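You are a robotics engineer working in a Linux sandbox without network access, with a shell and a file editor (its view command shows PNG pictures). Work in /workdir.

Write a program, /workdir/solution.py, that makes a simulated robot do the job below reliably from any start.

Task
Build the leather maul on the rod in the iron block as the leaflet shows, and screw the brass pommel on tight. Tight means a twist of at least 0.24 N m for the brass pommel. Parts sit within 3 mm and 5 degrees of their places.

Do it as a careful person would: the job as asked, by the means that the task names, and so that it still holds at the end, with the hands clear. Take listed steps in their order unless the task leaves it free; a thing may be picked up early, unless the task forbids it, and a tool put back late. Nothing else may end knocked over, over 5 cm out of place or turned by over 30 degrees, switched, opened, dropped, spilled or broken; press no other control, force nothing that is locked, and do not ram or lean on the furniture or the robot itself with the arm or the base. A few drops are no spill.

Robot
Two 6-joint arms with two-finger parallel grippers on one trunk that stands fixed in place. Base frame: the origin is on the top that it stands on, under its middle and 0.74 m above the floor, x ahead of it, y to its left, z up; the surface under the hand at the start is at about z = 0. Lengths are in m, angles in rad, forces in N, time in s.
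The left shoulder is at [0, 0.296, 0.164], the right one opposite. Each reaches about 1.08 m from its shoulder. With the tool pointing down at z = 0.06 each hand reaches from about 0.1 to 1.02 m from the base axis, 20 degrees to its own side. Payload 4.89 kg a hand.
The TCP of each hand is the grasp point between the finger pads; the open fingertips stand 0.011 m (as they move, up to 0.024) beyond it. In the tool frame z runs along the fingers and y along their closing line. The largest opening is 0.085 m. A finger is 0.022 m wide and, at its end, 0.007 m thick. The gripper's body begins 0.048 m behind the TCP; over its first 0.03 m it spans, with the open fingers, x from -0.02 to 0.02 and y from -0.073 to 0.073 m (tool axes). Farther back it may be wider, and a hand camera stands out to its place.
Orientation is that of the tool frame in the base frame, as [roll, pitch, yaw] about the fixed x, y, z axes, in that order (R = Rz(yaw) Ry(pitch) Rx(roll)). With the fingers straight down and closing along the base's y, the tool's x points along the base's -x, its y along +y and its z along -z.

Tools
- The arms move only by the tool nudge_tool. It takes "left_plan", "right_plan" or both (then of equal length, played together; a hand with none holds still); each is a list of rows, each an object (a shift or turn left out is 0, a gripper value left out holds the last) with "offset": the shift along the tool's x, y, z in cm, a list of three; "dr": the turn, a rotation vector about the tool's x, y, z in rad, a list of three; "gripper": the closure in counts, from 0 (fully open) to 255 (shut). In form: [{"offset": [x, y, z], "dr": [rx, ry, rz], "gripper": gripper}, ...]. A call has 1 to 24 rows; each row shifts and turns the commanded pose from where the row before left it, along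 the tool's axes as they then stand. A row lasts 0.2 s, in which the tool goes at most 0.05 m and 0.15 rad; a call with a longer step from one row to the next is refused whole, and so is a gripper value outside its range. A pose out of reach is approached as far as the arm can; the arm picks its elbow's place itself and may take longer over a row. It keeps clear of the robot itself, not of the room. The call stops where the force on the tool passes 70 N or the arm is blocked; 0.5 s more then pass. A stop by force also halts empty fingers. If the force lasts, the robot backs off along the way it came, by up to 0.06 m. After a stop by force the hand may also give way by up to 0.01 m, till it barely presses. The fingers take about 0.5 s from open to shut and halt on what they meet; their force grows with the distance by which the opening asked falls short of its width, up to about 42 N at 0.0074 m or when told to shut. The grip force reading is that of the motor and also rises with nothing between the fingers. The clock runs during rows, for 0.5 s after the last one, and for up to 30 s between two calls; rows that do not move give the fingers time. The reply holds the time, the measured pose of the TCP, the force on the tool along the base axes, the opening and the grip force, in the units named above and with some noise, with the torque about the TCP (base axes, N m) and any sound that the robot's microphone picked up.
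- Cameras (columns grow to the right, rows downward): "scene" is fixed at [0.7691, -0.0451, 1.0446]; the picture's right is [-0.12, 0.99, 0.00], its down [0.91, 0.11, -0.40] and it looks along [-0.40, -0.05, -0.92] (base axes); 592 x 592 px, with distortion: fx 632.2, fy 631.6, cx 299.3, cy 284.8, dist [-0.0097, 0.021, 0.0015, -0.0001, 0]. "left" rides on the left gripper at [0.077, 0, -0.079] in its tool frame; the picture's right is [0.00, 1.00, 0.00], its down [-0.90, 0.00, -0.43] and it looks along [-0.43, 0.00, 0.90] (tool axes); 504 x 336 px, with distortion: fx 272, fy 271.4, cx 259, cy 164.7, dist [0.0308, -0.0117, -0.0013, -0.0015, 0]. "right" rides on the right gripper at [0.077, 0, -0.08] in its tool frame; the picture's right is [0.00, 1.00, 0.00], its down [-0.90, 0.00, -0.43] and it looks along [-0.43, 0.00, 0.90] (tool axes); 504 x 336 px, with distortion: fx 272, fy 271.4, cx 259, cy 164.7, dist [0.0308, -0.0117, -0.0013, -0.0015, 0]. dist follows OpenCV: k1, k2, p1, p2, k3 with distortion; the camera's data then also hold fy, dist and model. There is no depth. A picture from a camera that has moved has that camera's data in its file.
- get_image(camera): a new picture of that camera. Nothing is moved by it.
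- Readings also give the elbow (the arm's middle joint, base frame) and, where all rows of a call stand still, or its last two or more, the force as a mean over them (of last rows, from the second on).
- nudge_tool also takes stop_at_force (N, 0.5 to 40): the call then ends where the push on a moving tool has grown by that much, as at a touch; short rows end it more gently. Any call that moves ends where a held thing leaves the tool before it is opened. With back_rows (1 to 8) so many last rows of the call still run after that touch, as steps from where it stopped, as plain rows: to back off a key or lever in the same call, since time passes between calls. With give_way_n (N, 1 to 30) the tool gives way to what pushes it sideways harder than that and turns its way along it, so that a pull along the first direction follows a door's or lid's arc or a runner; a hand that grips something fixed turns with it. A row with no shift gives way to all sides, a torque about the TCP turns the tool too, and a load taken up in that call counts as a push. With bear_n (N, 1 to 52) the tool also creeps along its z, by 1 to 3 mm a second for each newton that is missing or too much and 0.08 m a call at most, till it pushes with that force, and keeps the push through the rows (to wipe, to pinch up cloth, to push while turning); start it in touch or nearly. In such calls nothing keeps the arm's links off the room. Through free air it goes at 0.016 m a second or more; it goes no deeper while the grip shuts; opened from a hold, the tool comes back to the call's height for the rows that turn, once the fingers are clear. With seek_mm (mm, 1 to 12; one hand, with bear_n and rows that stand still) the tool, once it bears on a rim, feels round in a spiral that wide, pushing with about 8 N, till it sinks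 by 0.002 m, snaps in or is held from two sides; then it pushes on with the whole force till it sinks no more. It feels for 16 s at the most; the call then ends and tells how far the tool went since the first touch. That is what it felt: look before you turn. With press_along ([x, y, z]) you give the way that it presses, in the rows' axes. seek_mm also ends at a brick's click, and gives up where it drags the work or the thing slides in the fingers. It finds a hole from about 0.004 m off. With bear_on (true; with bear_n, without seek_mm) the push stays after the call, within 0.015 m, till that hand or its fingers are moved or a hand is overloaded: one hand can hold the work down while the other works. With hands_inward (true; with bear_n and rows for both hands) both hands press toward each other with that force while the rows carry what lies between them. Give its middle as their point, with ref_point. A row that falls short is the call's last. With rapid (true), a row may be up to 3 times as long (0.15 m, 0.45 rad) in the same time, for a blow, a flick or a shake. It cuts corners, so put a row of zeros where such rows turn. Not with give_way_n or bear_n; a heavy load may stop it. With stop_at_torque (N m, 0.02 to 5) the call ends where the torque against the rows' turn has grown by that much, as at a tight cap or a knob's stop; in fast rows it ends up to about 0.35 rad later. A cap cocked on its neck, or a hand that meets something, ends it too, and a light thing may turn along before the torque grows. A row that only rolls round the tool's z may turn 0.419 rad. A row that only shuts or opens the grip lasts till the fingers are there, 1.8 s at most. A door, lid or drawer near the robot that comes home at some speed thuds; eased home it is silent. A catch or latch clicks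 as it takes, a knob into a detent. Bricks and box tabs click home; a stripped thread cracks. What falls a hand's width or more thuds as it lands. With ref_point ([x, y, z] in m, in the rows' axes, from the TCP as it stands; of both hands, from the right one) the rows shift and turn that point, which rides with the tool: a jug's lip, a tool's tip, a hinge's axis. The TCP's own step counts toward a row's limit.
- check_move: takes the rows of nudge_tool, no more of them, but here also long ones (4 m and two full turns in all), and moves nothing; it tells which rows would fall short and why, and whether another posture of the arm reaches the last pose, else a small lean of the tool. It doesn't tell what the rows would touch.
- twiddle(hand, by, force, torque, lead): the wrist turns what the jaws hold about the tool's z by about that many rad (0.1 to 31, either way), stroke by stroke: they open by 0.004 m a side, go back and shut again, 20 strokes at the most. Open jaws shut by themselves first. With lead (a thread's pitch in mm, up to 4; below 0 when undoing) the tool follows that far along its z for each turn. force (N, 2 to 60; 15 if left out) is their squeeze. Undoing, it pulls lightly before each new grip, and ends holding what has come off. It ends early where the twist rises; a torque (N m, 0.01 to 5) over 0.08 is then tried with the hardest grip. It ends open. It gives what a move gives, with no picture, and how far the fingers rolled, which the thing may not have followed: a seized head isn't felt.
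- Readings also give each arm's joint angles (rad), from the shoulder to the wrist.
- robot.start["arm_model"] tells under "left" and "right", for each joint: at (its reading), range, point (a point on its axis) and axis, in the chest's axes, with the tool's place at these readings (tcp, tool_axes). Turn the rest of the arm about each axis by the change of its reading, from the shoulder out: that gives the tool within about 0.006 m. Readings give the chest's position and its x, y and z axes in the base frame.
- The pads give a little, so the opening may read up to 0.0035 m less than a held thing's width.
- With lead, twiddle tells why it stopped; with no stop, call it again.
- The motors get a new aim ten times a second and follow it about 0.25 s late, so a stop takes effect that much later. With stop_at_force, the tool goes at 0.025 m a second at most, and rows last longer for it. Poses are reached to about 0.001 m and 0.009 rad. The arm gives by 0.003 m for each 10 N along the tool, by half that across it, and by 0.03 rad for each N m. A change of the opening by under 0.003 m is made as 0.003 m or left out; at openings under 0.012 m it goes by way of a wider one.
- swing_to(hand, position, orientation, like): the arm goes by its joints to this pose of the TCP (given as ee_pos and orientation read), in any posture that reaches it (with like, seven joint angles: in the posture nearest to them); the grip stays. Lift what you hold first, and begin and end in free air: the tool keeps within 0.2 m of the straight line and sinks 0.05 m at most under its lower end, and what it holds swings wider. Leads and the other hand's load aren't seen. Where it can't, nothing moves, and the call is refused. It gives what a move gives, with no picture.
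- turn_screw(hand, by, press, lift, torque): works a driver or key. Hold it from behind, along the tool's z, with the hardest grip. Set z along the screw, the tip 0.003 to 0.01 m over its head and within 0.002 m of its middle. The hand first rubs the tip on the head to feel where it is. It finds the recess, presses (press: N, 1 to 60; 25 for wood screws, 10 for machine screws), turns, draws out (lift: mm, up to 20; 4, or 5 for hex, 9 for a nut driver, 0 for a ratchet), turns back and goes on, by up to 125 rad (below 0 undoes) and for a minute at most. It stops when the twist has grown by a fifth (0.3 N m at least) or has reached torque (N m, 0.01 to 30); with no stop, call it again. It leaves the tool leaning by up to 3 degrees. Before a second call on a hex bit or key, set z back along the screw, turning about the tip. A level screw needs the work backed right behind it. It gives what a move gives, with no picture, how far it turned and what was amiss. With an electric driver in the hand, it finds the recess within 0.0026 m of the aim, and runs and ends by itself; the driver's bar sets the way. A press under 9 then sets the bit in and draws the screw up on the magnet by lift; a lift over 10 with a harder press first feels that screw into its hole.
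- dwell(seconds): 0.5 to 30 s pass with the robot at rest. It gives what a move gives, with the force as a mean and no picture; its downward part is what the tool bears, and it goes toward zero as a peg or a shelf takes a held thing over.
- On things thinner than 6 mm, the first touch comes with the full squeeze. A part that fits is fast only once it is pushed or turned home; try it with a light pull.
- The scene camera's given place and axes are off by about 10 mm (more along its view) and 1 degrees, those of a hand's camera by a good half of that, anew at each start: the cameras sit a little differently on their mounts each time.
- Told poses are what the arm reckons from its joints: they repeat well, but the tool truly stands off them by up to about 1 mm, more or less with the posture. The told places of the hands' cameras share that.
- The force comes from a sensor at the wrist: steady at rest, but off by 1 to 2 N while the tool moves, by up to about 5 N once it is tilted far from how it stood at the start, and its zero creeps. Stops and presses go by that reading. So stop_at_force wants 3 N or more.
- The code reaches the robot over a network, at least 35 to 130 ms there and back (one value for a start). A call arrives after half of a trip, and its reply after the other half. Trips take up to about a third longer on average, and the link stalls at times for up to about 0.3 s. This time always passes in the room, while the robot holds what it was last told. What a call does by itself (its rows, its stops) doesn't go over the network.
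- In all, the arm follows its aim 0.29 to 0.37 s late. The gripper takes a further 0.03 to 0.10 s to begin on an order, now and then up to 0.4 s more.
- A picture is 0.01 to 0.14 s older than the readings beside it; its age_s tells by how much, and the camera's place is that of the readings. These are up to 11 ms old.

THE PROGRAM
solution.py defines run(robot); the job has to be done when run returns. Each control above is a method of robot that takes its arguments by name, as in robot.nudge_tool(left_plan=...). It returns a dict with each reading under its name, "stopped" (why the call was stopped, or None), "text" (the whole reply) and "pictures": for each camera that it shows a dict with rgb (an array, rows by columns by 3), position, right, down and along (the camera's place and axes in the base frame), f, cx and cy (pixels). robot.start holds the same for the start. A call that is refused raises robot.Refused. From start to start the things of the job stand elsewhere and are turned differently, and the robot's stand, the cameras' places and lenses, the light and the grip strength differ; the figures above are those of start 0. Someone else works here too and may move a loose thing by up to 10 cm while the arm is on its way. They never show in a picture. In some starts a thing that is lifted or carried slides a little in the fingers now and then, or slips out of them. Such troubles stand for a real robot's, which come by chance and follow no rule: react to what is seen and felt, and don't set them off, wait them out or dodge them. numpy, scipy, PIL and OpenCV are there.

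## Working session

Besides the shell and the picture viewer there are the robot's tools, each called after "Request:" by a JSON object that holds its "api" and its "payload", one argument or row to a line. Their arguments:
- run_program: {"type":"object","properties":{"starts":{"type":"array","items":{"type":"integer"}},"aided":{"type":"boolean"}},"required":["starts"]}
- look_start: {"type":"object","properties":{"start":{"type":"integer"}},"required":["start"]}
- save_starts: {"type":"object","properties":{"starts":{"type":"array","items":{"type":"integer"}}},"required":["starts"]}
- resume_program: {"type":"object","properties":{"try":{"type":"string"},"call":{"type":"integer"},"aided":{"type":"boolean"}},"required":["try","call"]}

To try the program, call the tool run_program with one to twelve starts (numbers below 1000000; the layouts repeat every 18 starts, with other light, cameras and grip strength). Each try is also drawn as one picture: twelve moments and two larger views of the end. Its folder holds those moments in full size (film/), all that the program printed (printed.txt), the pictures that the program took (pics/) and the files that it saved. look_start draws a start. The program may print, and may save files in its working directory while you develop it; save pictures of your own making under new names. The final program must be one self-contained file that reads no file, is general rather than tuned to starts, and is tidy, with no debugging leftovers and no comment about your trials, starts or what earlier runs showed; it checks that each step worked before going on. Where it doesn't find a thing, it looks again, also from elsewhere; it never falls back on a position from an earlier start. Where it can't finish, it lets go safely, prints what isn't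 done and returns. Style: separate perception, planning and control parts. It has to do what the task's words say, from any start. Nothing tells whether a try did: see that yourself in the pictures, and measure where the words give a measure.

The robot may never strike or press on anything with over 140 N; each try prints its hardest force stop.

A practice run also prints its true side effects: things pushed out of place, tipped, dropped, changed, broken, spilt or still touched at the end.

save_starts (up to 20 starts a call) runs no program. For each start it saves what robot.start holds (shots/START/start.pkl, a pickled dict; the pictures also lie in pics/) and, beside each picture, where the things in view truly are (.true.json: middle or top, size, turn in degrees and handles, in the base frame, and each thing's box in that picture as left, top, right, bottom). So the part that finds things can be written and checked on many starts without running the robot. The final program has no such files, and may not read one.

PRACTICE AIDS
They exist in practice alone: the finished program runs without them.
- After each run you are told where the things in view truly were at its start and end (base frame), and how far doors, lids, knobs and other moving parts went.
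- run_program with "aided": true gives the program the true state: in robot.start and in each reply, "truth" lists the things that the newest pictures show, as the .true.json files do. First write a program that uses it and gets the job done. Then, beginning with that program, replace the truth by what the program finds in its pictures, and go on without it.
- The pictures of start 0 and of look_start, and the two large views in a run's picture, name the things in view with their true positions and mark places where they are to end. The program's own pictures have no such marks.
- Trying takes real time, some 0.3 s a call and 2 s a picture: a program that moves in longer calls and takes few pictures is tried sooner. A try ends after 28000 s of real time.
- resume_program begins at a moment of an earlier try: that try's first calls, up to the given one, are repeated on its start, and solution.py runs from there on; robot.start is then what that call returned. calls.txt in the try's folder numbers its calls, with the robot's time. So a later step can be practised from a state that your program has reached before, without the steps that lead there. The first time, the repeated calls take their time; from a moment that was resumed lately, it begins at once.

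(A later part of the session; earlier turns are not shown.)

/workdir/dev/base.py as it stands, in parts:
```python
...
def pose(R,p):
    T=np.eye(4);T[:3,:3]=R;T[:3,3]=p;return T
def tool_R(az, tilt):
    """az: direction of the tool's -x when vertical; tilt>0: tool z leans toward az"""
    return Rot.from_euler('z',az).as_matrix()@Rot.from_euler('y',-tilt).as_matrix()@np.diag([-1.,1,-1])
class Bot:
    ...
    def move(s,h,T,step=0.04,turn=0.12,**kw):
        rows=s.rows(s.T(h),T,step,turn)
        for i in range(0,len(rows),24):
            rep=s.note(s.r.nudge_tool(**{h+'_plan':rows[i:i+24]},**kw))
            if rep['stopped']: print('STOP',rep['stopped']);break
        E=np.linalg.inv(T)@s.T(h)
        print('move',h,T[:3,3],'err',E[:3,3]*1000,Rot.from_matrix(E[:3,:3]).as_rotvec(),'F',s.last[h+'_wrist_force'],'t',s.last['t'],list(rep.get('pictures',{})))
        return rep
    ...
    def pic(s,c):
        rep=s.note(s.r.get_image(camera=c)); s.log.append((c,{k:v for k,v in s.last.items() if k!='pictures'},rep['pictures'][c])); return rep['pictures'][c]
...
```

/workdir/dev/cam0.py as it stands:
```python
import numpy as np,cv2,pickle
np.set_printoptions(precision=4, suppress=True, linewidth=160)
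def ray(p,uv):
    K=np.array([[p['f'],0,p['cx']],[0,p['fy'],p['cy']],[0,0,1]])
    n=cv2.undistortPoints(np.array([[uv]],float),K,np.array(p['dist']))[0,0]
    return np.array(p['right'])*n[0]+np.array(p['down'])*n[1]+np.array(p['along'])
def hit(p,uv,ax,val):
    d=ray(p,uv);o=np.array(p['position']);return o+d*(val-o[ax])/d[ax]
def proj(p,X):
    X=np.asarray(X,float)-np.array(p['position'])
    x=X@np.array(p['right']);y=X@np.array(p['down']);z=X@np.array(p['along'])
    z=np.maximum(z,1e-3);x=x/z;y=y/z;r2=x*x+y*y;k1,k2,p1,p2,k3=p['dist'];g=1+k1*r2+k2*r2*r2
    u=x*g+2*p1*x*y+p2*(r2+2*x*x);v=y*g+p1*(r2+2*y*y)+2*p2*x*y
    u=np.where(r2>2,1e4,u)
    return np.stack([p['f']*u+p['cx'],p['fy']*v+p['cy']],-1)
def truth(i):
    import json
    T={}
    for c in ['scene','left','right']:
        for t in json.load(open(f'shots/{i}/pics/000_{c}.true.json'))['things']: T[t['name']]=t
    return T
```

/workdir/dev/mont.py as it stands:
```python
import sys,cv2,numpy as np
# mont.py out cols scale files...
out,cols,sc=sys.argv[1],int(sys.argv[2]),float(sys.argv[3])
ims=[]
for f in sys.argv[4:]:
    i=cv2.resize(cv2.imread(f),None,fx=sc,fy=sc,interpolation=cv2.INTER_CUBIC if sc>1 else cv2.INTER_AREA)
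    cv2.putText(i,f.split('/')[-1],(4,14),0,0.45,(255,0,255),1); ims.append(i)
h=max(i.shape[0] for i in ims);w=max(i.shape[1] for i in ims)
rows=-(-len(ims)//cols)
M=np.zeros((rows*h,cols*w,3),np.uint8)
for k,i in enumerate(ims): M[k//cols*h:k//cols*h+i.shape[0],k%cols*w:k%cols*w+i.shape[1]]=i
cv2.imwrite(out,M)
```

View /workdir/tmp/a.png

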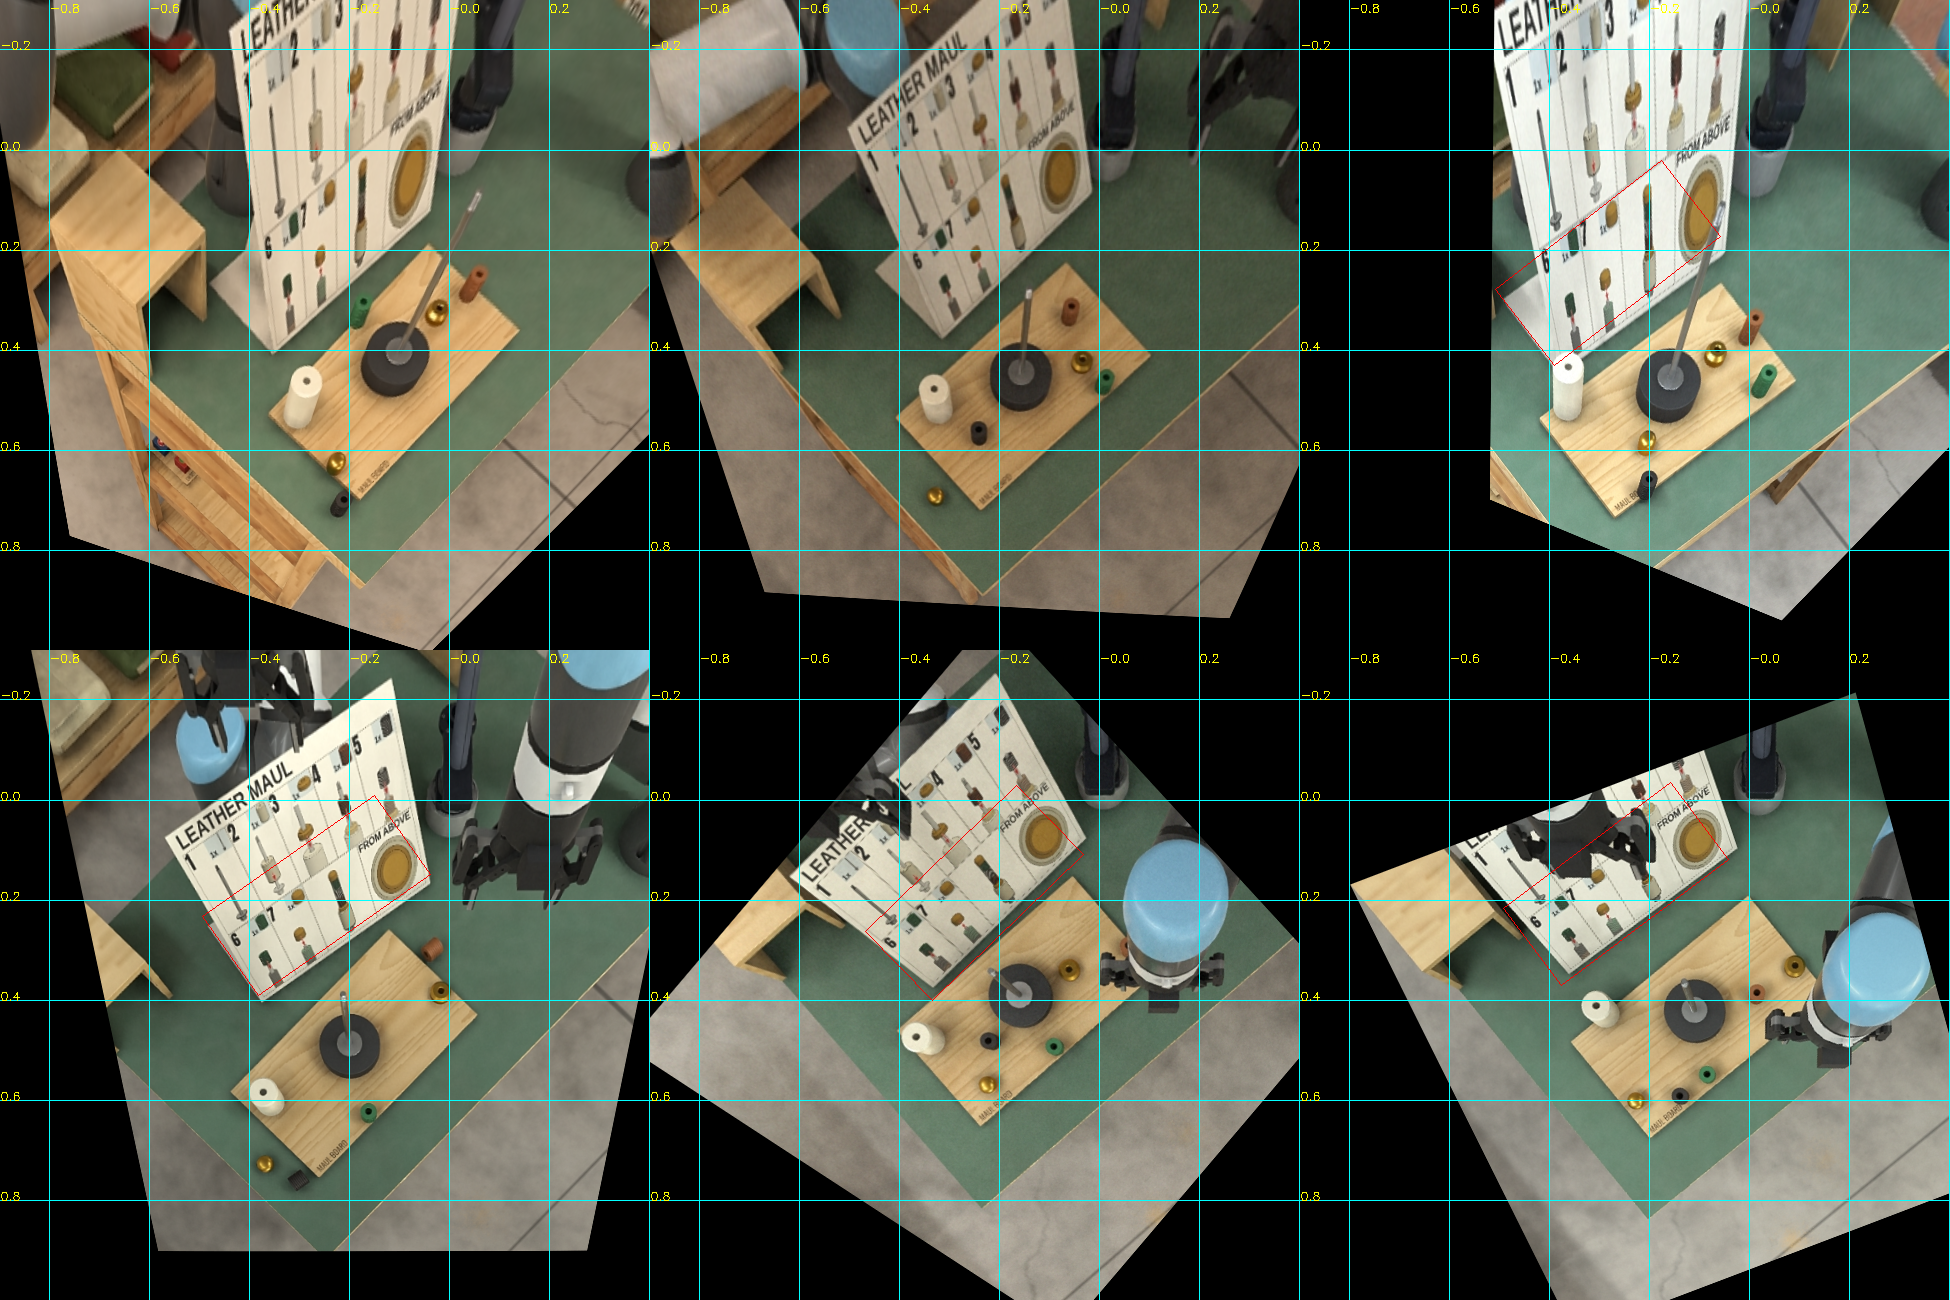

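```bash
cd /workdir; python3 - <<'EOF'
import sys;sys.path.insert(0,'dev')
from cam0 import *
for i in range(18):
    s=pickle.load(open(f'shots/{i}/start.pkl','rb'))
    print(i,s['left_joint angles'],s['right_joint angles'],s['chest position'],s['arm_model']['right']['point'][0],s['arm_model']['left']['point'][0], [s['pictures'][c]['rgb'].shape[:2] for c in ('left','right')],s['pictures']['right']['cx'],s['pictures']['right']['dist'])
EOF
cat > dev/kin0.py <<'EOF'
import numpy as np
from scipy.spatial.transform import Rotation as Rot
class Kin:
    def __init__(s,start,h):
        m=start['arm_model'][h];J=[0,1,3,4,5,6]
        C=np.array(start['chest axes']).T;c=np.array(start['chest position'])
        s.q0=np.array(m['at'])[J];s.rng=np.array(m['range'])[J]
        s.pt=np.array(m['point'])[J]@C.T+c;s.ax=np.array(m['axis'])[J]@C.T;s.ax/=np.linalg.norm(s.ax,axis=1)[:,None]
        s.T0=np.eye(4);s.T0[:3,:3]=Rot.from_euler('xyz',start[h+'_orientation']).as_matrix();s.T0[:3,3]=start[h+'_ee_pos']
    def links(s,q):
        q=np.atleast_2d(q);n=len(q);T=np.tile(np.eye(4),(n,1,1));out=[]
        for j in range(6):
            E=np.tile(np.eye(4),(n,1,1));R=Rot.from_rotvec((q[:,j]-s.q0[j])[:,None]*s.ax[j]).as_matrix()
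            E[:,:3,:3]=R;E[:,:3,3]=s.pt[j]-R@s.pt[j];T=T@E;out.append(T)
        return np.stack(out,1)
    def fk(s,q): return s.links(q)[:,5]@s.T0
    def ik(s,T,q):
        T=T.reshape(-1,4,4);q=np.broadcast_to(q,(len(T),6)).copy()
        for it in range(60):
            L=s.links(q);F=L[:,5]@s.T0
            e=np.hstack([T[:,:3,3]-F[:,:3,3],0.3*Rot.from_matrix(T[:,:3,:3]@F[:,:3,:3].transpose(0,2,1)).as_rotvec()])
            a=np.einsum('njab,jb->nja',L[:,:,:3,:3],s.ax);p=np.einsum('njab,jb->nja',L[:,:,:3,:3],s.pt)+L[:,:,:3,3]
            Jm=np.concatenate([np.cross(a,F[:,None,:3,3]-p),0.3*a],2).transpose(0,2,1)
            dq=np.linalg.solve(Jm.transpose(0,2,1)@Jm+1e-5*np.eye(6),(Jm.transpose(0,2,1)@e[...,None]))[...,0]
            q+=dq/np.maximum(1,np.abs(dq).max(1)/0.3)[:,None]
            q[:,2]=np.clip(q[:,2],0.04,2.86)
        q[:,5]=(q[:,5]+np.pi)%(2*np.pi)-np.pi
        ok=(np.linalg.norm(e,axis=1)<1e-3)&(q>s.rng[:,0]).all(1)&(q<s.rng[:,1]).all(1)
        return q,ok
    def joints(s,q):
        L=s.links(q);return np.einsum('njab,jb->nja',L[:,:,:3,:3],s.pt)+L[:,:,:3,3]
def leaflet_dist(P,t):
    a=np.radians(t['yaw']);u=np.array([np.cos(a),np.sin(a),0]);v=np.array([-u[1],u[0],0])
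    o=np.array([*t['centre'][:2],0])-0.0945*v;w=0.141*v+[0,0,0.265];l=np.linalg.norm(w);w/=l
    d=P-o;c=o+np.clip(d@u,-.21,.21)[...,None]*u+np.clip(d@w,0,l)[...,None]*w
    return np.linalg.norm(P-c,axis=-1)
EOF
python3 - <<'EOF'
import sys;sys.path.insert(0,'dev')
from cam0 import *
from kin0 import *
from base import *
for i in range(18):
    s=pickle.load(open(f'shots/{i}/start.pkl','rb'));T=truth(i)
    if 'maul leaflet' not in T: continue
    out=[]
    for n in ['maul head','black leather grip','brass pommel','green leather grip','maul rod']:
        p=np.array(T[n]['centre']); 
        if n=='maul rod':p[2]=0.23
        k=Kin(s,'right');q,ok=k.ik(pose(tool_R(0,0),p+[0,0,.015]),[0,0,1.5,1.5,1.57,0])
        J=k.joints(q)[0];sh=J[1];el=J[2]+0.131*k.links(q)[0,1,:3,:3]@k.ax[1]
        d=leaflet_dist(np.linspace(sh,el,30),T['maul leaflet']).min()-0.05
        out.append('%s %.0f L%.2f'%(n.split()[0 if 'grip' in n else 1],d*1000,np.linalg.norm(p[:2]-[.06,.42])))
    print(i,' | '.join(out))
EOF
```

```text
0 [0.447, 0.309, 0.0, 1.136, 1.445, 1.571, 0.447] [0.054, -0.499, 0.0, 1.482, 0.986, 1.571, 0.056] [0.0, -0.0001, 0.164] [0.06, -0.42, 0.0] [0.06, 0.42, 0.0] [(336, 504), (336, 504)] 259.0 [ 0.0308 -0.0117 -0.0013 -0.0015  0.    ]
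1 [0.368, 0.215, 0.0, 1.307, 1.52, 1.571, 0.368] [-0.159, -0.274, 0.0, 1.599, 1.325, 1.571, -0.161] [0.0, -0.0, 0.1639] [0.06, -0.42, 0.0] [0.06, 0.42, 0.0] [(336, 504), (336, 504)] 259.0 [ 0.0308 -0.0117 -0.0013 -0.0015  0.    ]
2 [0.433, 0.288, 0.0, 1.286, 1.574, 1.571, 0.433] [0.166, -0.522, 0.0, 1.848, 1.326, 1.569, 0.166] [0.0, 0.0001, 0.164] [0.06, -0.42, 0.0] [0.06, 0.42, 0.0] [(336, 504), (336, 504)] 259.0 [ 0.0308 -0.0117 -0.0013 -0.0015  0.    ]
3 [0.483, 0.354, 0.0, 1.082, 1.436, 1.571, 0.483] [0.133, -0.562, 0.0, 1.89, 1.328, 1.571, 0.133] [0.0, -0.0001, 0.1641] [0.06, -0.42, 0.0] [0.06, 0.42, 0.0] [(336, 504), (336, 504)] 259.0 [ 0.0308 -0.0117 -0.0013 -0.0015  0.    ]
4 [0.552, 0.209, 0.0, 1.126, 1.335, 1.571, 0.553] [-0.058, -0.714, 0.0, 1.883, 1.173, 1.571, -0.058] [0.0, 0.0002, 0.1641] [0.06, -0.42, 0.0] [0.06, 0.42, 0.0] [(336, 504), (336, 504)] 259.0 [ 0.0308 -0.0117 -0.0013 -0.0015  0.    ]
5 [0.593, 0.264, 0.0, 1.054, 1.318, 1.571, 0.595] [0.112, -0.593, 0.0, 1.96, 1.367, 1.569, 0.113] [0.0001, 0.0, 0.1639] [0.06, -0.42, 0.0] [0.06, 0.42, 0.0] [(336, 504), (336, 504)] 259.0 [ 0.0308 -0.0117 -0.0013 -0.0015  0.    ]
6 [0.422, 0.276, 0.0, 1.243, 1.518, 1.571, 0.422] [0.033, -0.667, 0.0, 1.957, 1.292, 1.571, 0.033] [0.0001, -0.0, 0.1642] [0.06, -0.42, 0.0] [0.06, 0.42, 0.0] [(336, 504), (336, 504)] 259.0 [ 0.0308 -0.0117 -0.0013 -0.0015  0.    ]
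7 [0.543, -0.07, 0.0, 1.468, 1.398, 1.571, 0.543] [0.248, -0.567, 0.0, 2.36, 2.29, 1.571, 0.25] [0.0, -0.0001, 0.1641] [0.06, -0.42, 0.0] [0.06, 0.42, 0.0] [(336, 504), (336, 504)] 259.0 [ 0.0308 -0.0117 -0.0013 -0.0015  0.    ]
8 [0.478, 0.339, 0.0, 1.223, 1.564, 1.571, 0.476] [0.01, -0.386, 0.0, 1.758, 1.367, 1.567, 0.01] [0.0001, 0.0001, 0.164] [0.06, -0.42, 0.0] [0.06, 0.42, 0.0] [(336, 504), (336, 504)] 259.0 [ 0.0308 -0.0117 -0.0013 -0.0015  0.    ]
9 [0.459, 0.321, 0.0, 1.141, 1.463, 1.571, 0.457] [-0.363, -0.445, 0.0, 1.841, 1.398, 1.571, -0.363] [-0.0001, 0.0, 0.1639] [0.06, -0.42, 0.0] [0.06, 0.42, 0.0] [(336, 504), (336, 504)] 259.0 [ 0.0308 -0.0117 -0.0013 -0.0015  0.    ]
10 [0.461, 0.321, 0.0, 1.175, 1.494, 1.571, 0.461] [0.037, -0.648, 0.0, 1.906, 1.258, 1.571, 0.037] [0.0001, -0.0001, 0.1639] [0.06, -0.42, 0.0] [0.06, 0.42, 0.0] [(336, 504), (336, 504)] 259.0 [ 0.0308 -0.0117 -0.0013 -0.0015  0.    ]
11 [0.422, 0.042, 0.0, 1.377, 1.419, 1.571, 0.422] [0.042, -0.37, 0.0, 1.819, 1.447, 1.569, 0.044] [0.0001, 0.0, 0.1641] [0.06, -0.42, 0.0] [0.06, 0.42, 0.0] [(336, 504), (336, 504)] 259.0 [ 0.0308 -0.0117 -0.0013 -0.0015  0.    ]
12 [0.574, 0.218, 0.0, 1.22, 1.436, 1.571, 0.572] [2.344, -1.368, 0.0, 1.742, 0.374, 1.569, 2.342] [0.0001, -0.0001, 0.164] [0.06, -0.42, 0.0] [0.06, 0.42, 0.0] [(336, 504), (336, 504)] 259.0 [ 0.0308 -0.0117 -0.0013 -0.0015  0.    ]
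13 [0.414, 0.265, 0.0, 1.246, 1.511, 1.571, 0.414] [-0.094, -0.463, 0.0, 1.73, 1.269, 1.571, -0.096] [-0.0, -0.0, 0.1639] [0.06, -0.42, 0.0] [0.06, 0.42, 0.0] [(336, 504), (336, 504)] 259.0 [ 0.0308 -0.0117 -0.0013 -0.0015  0.    ]
14 [0.494, 0.136, 0.0, 1.223, 1.358, 1.571, 0.494] [2.429, -1.367, 0.0, 1.744, 0.375, 1.571, 2.431] [0.0001, 0.0001, 0.1643] [0.06, -0.42, 0.0] [0.06, 0.42, 0.0] [(336, 504), (336, 504)] 259.0 [ 0.0308 -0.0117 -0.0013 -0.0015  0.    ]
15 [0.412, 0.019, 0.0, 1.525, 1.543, 1.571, 0.412] [0.075, -0.616, 0.0, 1.908, 1.292, 1.571, 0.077] [-0.0, 0.0002, 0.1641] [0.06, -0.42, 0.0] [0.06, 0.42, 0.0] [(336, 504), (336, 504)] 259.0 [ 0.0308 -0.0117 -0.0013 -0.0015  0.    ]
16 [0.389, 0.239, 0.0, 1.248, 1.487, 1.571, 0.389] [0.251, -0.288, 0.0, 1.588, 1.304, 1.571, 0.25] [-0.0001, 0.0, 0.1641] [0.06, -0.42, 0.0] [0.06, 0.42, 0.0] [(336, 504), (336, 504)] 259.0 [ 0.0308 -0.0117 -0.0013 -0.0015  0.    ]
17 [0.508, 0.15, 0.0, 1.218, 1.368, 1.571, 0.508] [0.164, -0.525, 0.0, 1.857, 1.333, 1.569, 0.164] [0.0, 0.0001, 0.1641] [0.06, -0.42, 0.0] [0.06, 0.42, 0.0] [(336, 504), (336, 504)] 259.0 [ 0.0308 -0.0117 -0.0013 -0.0015  0.    ]
0 head 8 L0.89 | black -21 L0.95 | pommel -10 L0.84 | green 73 L0.64 | rod 51 L0.76
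1 head 14 L0.92 | black 5 L0.87 | pommel -34 L1.05 | green 35 L0.70 | rod 70 L0.77
2 head -21 L0.98 | black -29 L0.88 | pommel -36 L0.96 | green -12 L0.72 | rod 31 L0.76
3 head 4 L0.91 | black -12 L0.88 | pommel 7 L0.83 | green 48 L0.58 | rod 66 L0.73
4 head -21 L0.95 | black -48 L1.00 | pommel -43 L1.03 | green -11 L0.81 | rod 46 L0.76
5 head -0 L0.92 | black -33 L1.04 | pommel -14 L0.85 | green 5 L0.78 | rod 48 L0.76
6 head 22 L0.80 | black -10 L0.83 | pommel -22 L0.91 | green -0 L0.87 | rod 73 L0.67
7 head -17 L0.85 | black -17 L0.77 | pommel -31 L0.82 | green 23 L0.48 | rod 57 L0.66
8 head 6 L0.88 | black -11 L0.86 | pommel -11 L0.78 | green 63 L0.54 | rod 76 L0.68
9 head 17 L0.94 | black -41 L1.01 | pommel -6 L0.94 | green 44 L0.81 | rod 82 L0.73
10 head 4 L0.83 | black -16 L0.79 | pommel -19 L0.87 | green 88 L0.59 | rod 74 L0.66
11 head -17 L0.90 | black -33 L0.90 | pommel -26 L0.80 | green 1 L0.63 | rod 45 L0.71
13 head -14 L0.93 | black -46 L0.99 | pommel -16 L0.84 | green 79 L0.64 | rod 47 L0.76
15 head -5 L0.88 | black 8 L0.78 | pommel -9 L0.83 | green 15 L0.69 | rod 63 L0.68
16 head -10 L0.82 | black -27 L0.79 | pommel -36 L0.87 | green -15 L0.73 | rod 47 L0.67
17 head -10 L0.86 | black -39 L0.98 | pommel -36 L0.89 | green 32 L0.53 | rod 40 L0.72
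```

```bash
cd /workdir; cat > dev/e2.py <<'EOF'
def run(robot):
    b=Bot(robot)
    P=lambda n:np.array(b.truth[n]['centre'])
    b.move('left',pose(tool_R(0,0),[0.45,0.3,0.42]))
    k=Kin(robot.start,'right'); leaf=dict(b.truth['maul leaflet'])
    p=P('black leather grip')
    b.move('right',pose(tool_R(0,0),[0.5,p[1],0.42]))
    for x,z in [(0.62,0.4),(0.68,0.35),(p[0],0.32),(p[0],0.29),(p[0],0.26),(p[0],0.23),(p[0],0.2),(p[0],0.17),(p[0],0.14),(p[0],0.11),(p[0],0.08),(p[0],0.06)]:
        rep=b.move('right',pose(tool_R(0,0),[x,p[1],z]),step=0.015)
        q=np.array(b.last['right_joint angles'])[[0,1,3,4,5,6]]
        J=k.joints(q)[0];el=J[2]+0.131*k.links(q)[0,1,:3,:3]@k.ax[1]
        b.pic('scene')
        print('  pred',leaflet_dist(np.linspace(J[1],el,30),leaf).min()-0.05, b.truth['maul leaflet'])
        if rep['stopped']: print(rep['text']);break
    b.move('right',pose(tool_R(0,0),[0.5,p[1],0.42]))
EOF
cat dev/base.py dev/kin0.py dev/e2.py > solution.py
```

```text
(no output)
```

Request:
{"api": "run_program", "payload": {
  "starts": [4],
  "aided": true
}}

```text
start 4: the program ran to its end; ended at 27 s after 27 calls; force stops 0; side effects: none; picture: runs/003_start4/film.png
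truly, at the start (base frame, m): maul head middle [0.596, -0.363, 0.044], turned -163.0 degrees; brass collar middle [0.376, -0.021, 0.016], turned 7.0 degrees; brown leather grip middle [0.29, -0.038, 0.015], turned 41.0 degrees; black leather grip middle [0.754, -0.306, 0.015], turned 35.0 degrees; green leather grip middle [0.622, -0.165, 0.025], turned 51.0 degrees; brass pommel middle [0.721, -0.373, 0.013], turned -120.0 degrees; maul leaflet middle [0.191, -0.267, 0.133], turned 125.0 degrees; maul rod middle [0.488, -0.203, 0.125], turned 136.0 degrees
truly, at the end (base frame, m): maul head middle [0.596, -0.363, 0.044], turned -163.0 degrees; brass collar middle [0.377, -0.021, 0.016], turned 7.0 degrees; brown leather grip middle [0.29, -0.038, 0.015], turned 41.0 degrees; black leather grip middle [0.754, -0.306, 0.015], turned 35.0 degrees; green leather grip middle [0.622, -0.165, 0.025], turned 51.0 degrees; brass pommel middle [0.721, -0.373, 0.013], turned -120.0 degrees; maul rod middle [0.489, -0.203, 0.125], turned 136.0 degrees; iron block middle [0.489, -0.203, 0.023], turned 136.0 degrees; maul board middle [0.496, -0.195, 0.005], turned 136.0 degrees; maul leaflet middle [0.213, -0.253, 0.133], turned 123.0 degrees
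2247 {'name': 'maul leaflet', 'centre': [0.191, -0.267, 0.133], 'size': [0.42, 0.193, 0.265], 'yaw': 125.0, 'tilt': 0, 'foot_top_z': [0.0, 0.265]}
move right [ 0.754 -0.306  0.26 ] err [ 0.  -0.2 -0.3] [-0.0004  0.002  -0.0006] F [0.2, -0.7, 0.4] t 14.0 []
  pred -0.028281321681441523 {'name': 'maul leaflet', 'centre': [0.191, -0.267, 0.133], 'size': [0.42, 0.193, 0.265], 'yaw': 125.0, 'tilt': 0, 'foot_top_z': [0.0, 0.265]}
move right [ 0.754 -0.306  0.23 ] err [-0.2  0.1  0.5] [-0.0004  0.002  -0.0006] F [-0.1, -0.2, 0.3] t 15.5 []
  pred -0.02925055499212912 {'name': 'maul leaflet', 'centre': [0.191, -0.267, 0.133], 'size': [0.42, 0.193, 0.265], 'yaw': 125.0, 'tilt': 0, 'foot_top_z': [0.0, 0.265]}
move right [ 0.754 -0.306  0.2  ] err [ 0.   0.1 -0.7] [ 0.0004 -0.007  -0.0004] F [-0.7, 0.0, 0.4] t 16.8 []
  pred -0.03011613781317367 {'name': 'maul leaflet', 'centre': [0.191, -0.267, 0.133], 'size': [0.42, 0.193, 0.265], 'yaw': 125.0, 'tilt': 0, 'foot_top_z': [0.0, 0.265]}
move right [ 0.754 -0.306  0.17 ] err [-0.2 -0.6  0.4] [-0.0006  0.002   0.0004] F [0.1, -0.8, 0.3] t 18.3 []
  pred -0.03281576446406473 {'name': 'maul leaflet', 'centre': [0.191, -0.267, 0.133], 'size': [0.42, 0.193, 0.265], 'yaw': 125.0, 'tilt': 0, 'foot_top_z': [0.0, 0.265]}
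move right [ 0.754 -0.306  0.14 ] err [ 0.4 -0.1  0. ] [-0.0006  0.002   0.0004] F [0.4, -0.7, 1.0] t 19.5 []
  pred -0.035160311200865935 {'name': 'maul leaflet', 'centre': [0.191, -0.267, 0.133], 'size': [0.42, 0.193, 0.265], 'yaw': 125.0, 'tilt': 0, 'foot_top_z': [0.0, 0.265]}
move right [ 0.754 -0.306  0.11 ] err [-0.7  0.1 -0.1] [-0.0006  0.002   0.0004] F [-0.2, 0.1, -0.1] t 21.0 []
  pred -0.03854993403586372 {'name': 'maul leaflet', 'centre': [0.191, -0.267, 0.133], 'size': [0.42, 0.193, 0.265], 'yaw': 125.0, 'tilt': 0, 'foot_top_z': [0.0, 0.265]}
move right [ 0.754 -0.306  0.08 ] err [0.  0.3 0. ] [ 0.0004 -0.007  -0.0004] F [-0.4, -0.9, 0.0] t 22.5 []
  pred -0.04169993963898386 {'name': 'maul leaflet', 'centre': [0.191, -0.267, 0.133], 'size': [0.42, 0.193, 0.265], 'yaw': 125.0, 'tilt': 0, 'foot_top_z': [0.0, 0.265]}
move right [ 0.754 -0.306  0.06 ] err [ 0.2  0.2 -0.5] [-0.0004 -0.      0.0004] F [-0.4, -0.5, 0.0] t 23.7 []
  pred -0.04460002103527745 {'name': 'maul leaflet', 'centre': [0.191, -0.267, 0.133], 'size': [0.42, 0.193, 0.265], 'yaw': 125.0, 'tilt': 0, 'foot_top_z': [0.0, 0.265]}
move right [ 0.5   -0.306  0.42 ] err [-0.4  1.9 -0.7] [-0.0004 -0.      0.0004] F [0.0, 0.1, -0.4] t 27.1 []
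```

View /workdir/runs/003_start4/film.png

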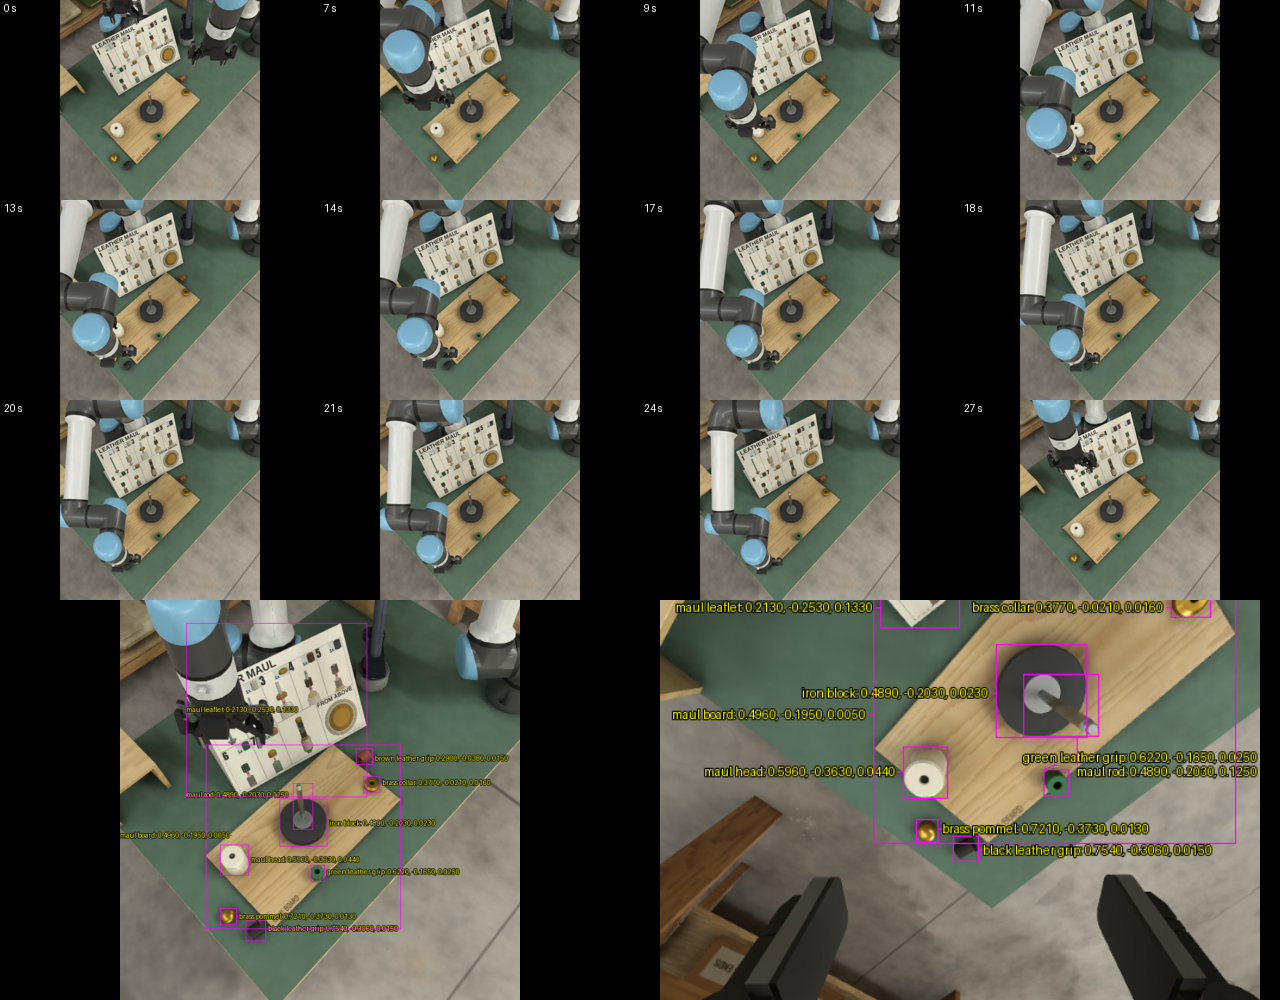

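```bash
cd /workdir; cut -c1-170 runs/003_start4/printed.txt | head -14; ls runs/003_start4/pics/*scene.png;  python3 dev/mont.py tmp/a.png 4 0.8 runs/003_start4/pics/*scene.png
```

```text
move left [0.45 0.3  0.42] err [ 0.3  0.2 -0.2] [ 0.0046 -0.     -0.0016] F [0.4, 0.2, -0.9] t 2.3 []
move right [ 0.5   -0.306  0.42 ] err [0.1 0.5 0.2] [-0.0006  0.     -0.0004] F [0.4, -0.8, -0.3] t 4.5 []
move right [ 0.62  -0.306  0.4  ] err [ 0.5 -0.5 -0.3] [-0.0006 -0.002  -0.0004] F [-0.1, -0.5, 0.2] t 7.0 []
  pred 0.0020899093342296865 {'name': 'maul leaflet', 'centre': [0.191, -0.267, 0.133], 'size': [0.42, 0.193, 0.265], 'yaw': 125.0, 'tilt': 0, 'foot_top_z': [0.0, 0.265]}
move right [ 0.68  -0.306  0.35 ] err [ 0.1 -0.3  0.4] [-0.0004  0.002  -0.0006] F [0.0, -0.6, 0.4] t 9.1 []
  pred -0.010446794519541343 {'name': 'maul leaflet', 'centre': [0.191, -0.267, 0.133], 'size': [0.42, 0.193, 0.265], 'yaw': 125.0, 'tilt': 0, 'foot_top_z': [0.0, 0.265]}
move right [ 0.754 -0.306  0.32 ] err [-0.2  0.  -0.3] [-0.0004  0.002  -0.0006] F [-0.7, 0.3, 0.2] t 11.1 []
  pred -0.028281321681441467 {'name': 'maul leaflet', 'centre': [0.191, -0.267, 0.133], 'size': [0.42, 0.193, 0.265], 'yaw': 125.0, 'tilt': 0, 'foot_top_z': [0.0, 0.265]}
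move right [ 0.754 -0.306  0.29 ] err [-0.4 -0.2  0. ] [-0.0004  0.     -0.0006] F [-0.4, -0.6, 0.1] t 12.6 []
  pred -0.02801423699762247 {'name': 'maul leaflet', 'centre': [0.191, -0.267, 0.133], 'size': [0.42, 0.193, 0.265], 'yaw': 125.0, 'tilt': 0, 'foot_top_z': [0.0, 0.265]}
move right [ 0.754 -0.306  0.26 ] err [ 0.  -0.2 -0.3] [-0.0004  0.002  -0.0006] F [0.2, -0.7, 0.4] t 14.0 []
  pred -0.028281321681441523 {'name': 'maul leaflet', 'centre': [0.191, -0.267, 0.133], 'size': [0.42, 0.193, 0.265], 'yaw': 125.0, 'tilt': 0, 'foot_top_z': [0.0, 0.265]}
move right [ 0.754 -0.306  0.23 ] err [-0.2  0.1  0.5] [-0.0004  0.002  -0.0006] F [-0.1, -0.2, 0.3] t 15.5 []
  pred -0.02925055499212912 {'name': 'maul leaflet', 'centre': [0.191, -0.267, 0.133], 'size': [0.42, 0.193, 0.265], 'yaw': 125.0, 'tilt': 0, 'foot_top_z': [0.0, 0.265]}
runs/003_start4/pics/000_scene.png
runs/003_start4/pics/005_scene.png
runs/003_start4/pics/007_scene.png
runs/003_start4/pics/009_scene.png
runs/003_start4/pics/011_scene.png
runs/003_start4/pics/013_scene.png
runs/003_start4/pics/015_scene.png
runs/003_start4/pics/017_scene.png
runs/003_start4/pics/019_scene.png
runs/003_start4/pics/021_scene.png
runs/003_start4/pics/023_scene.png
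runs/003_start4/pics/025_scene.png
runs/003_start4/pics/027_scene.png
```

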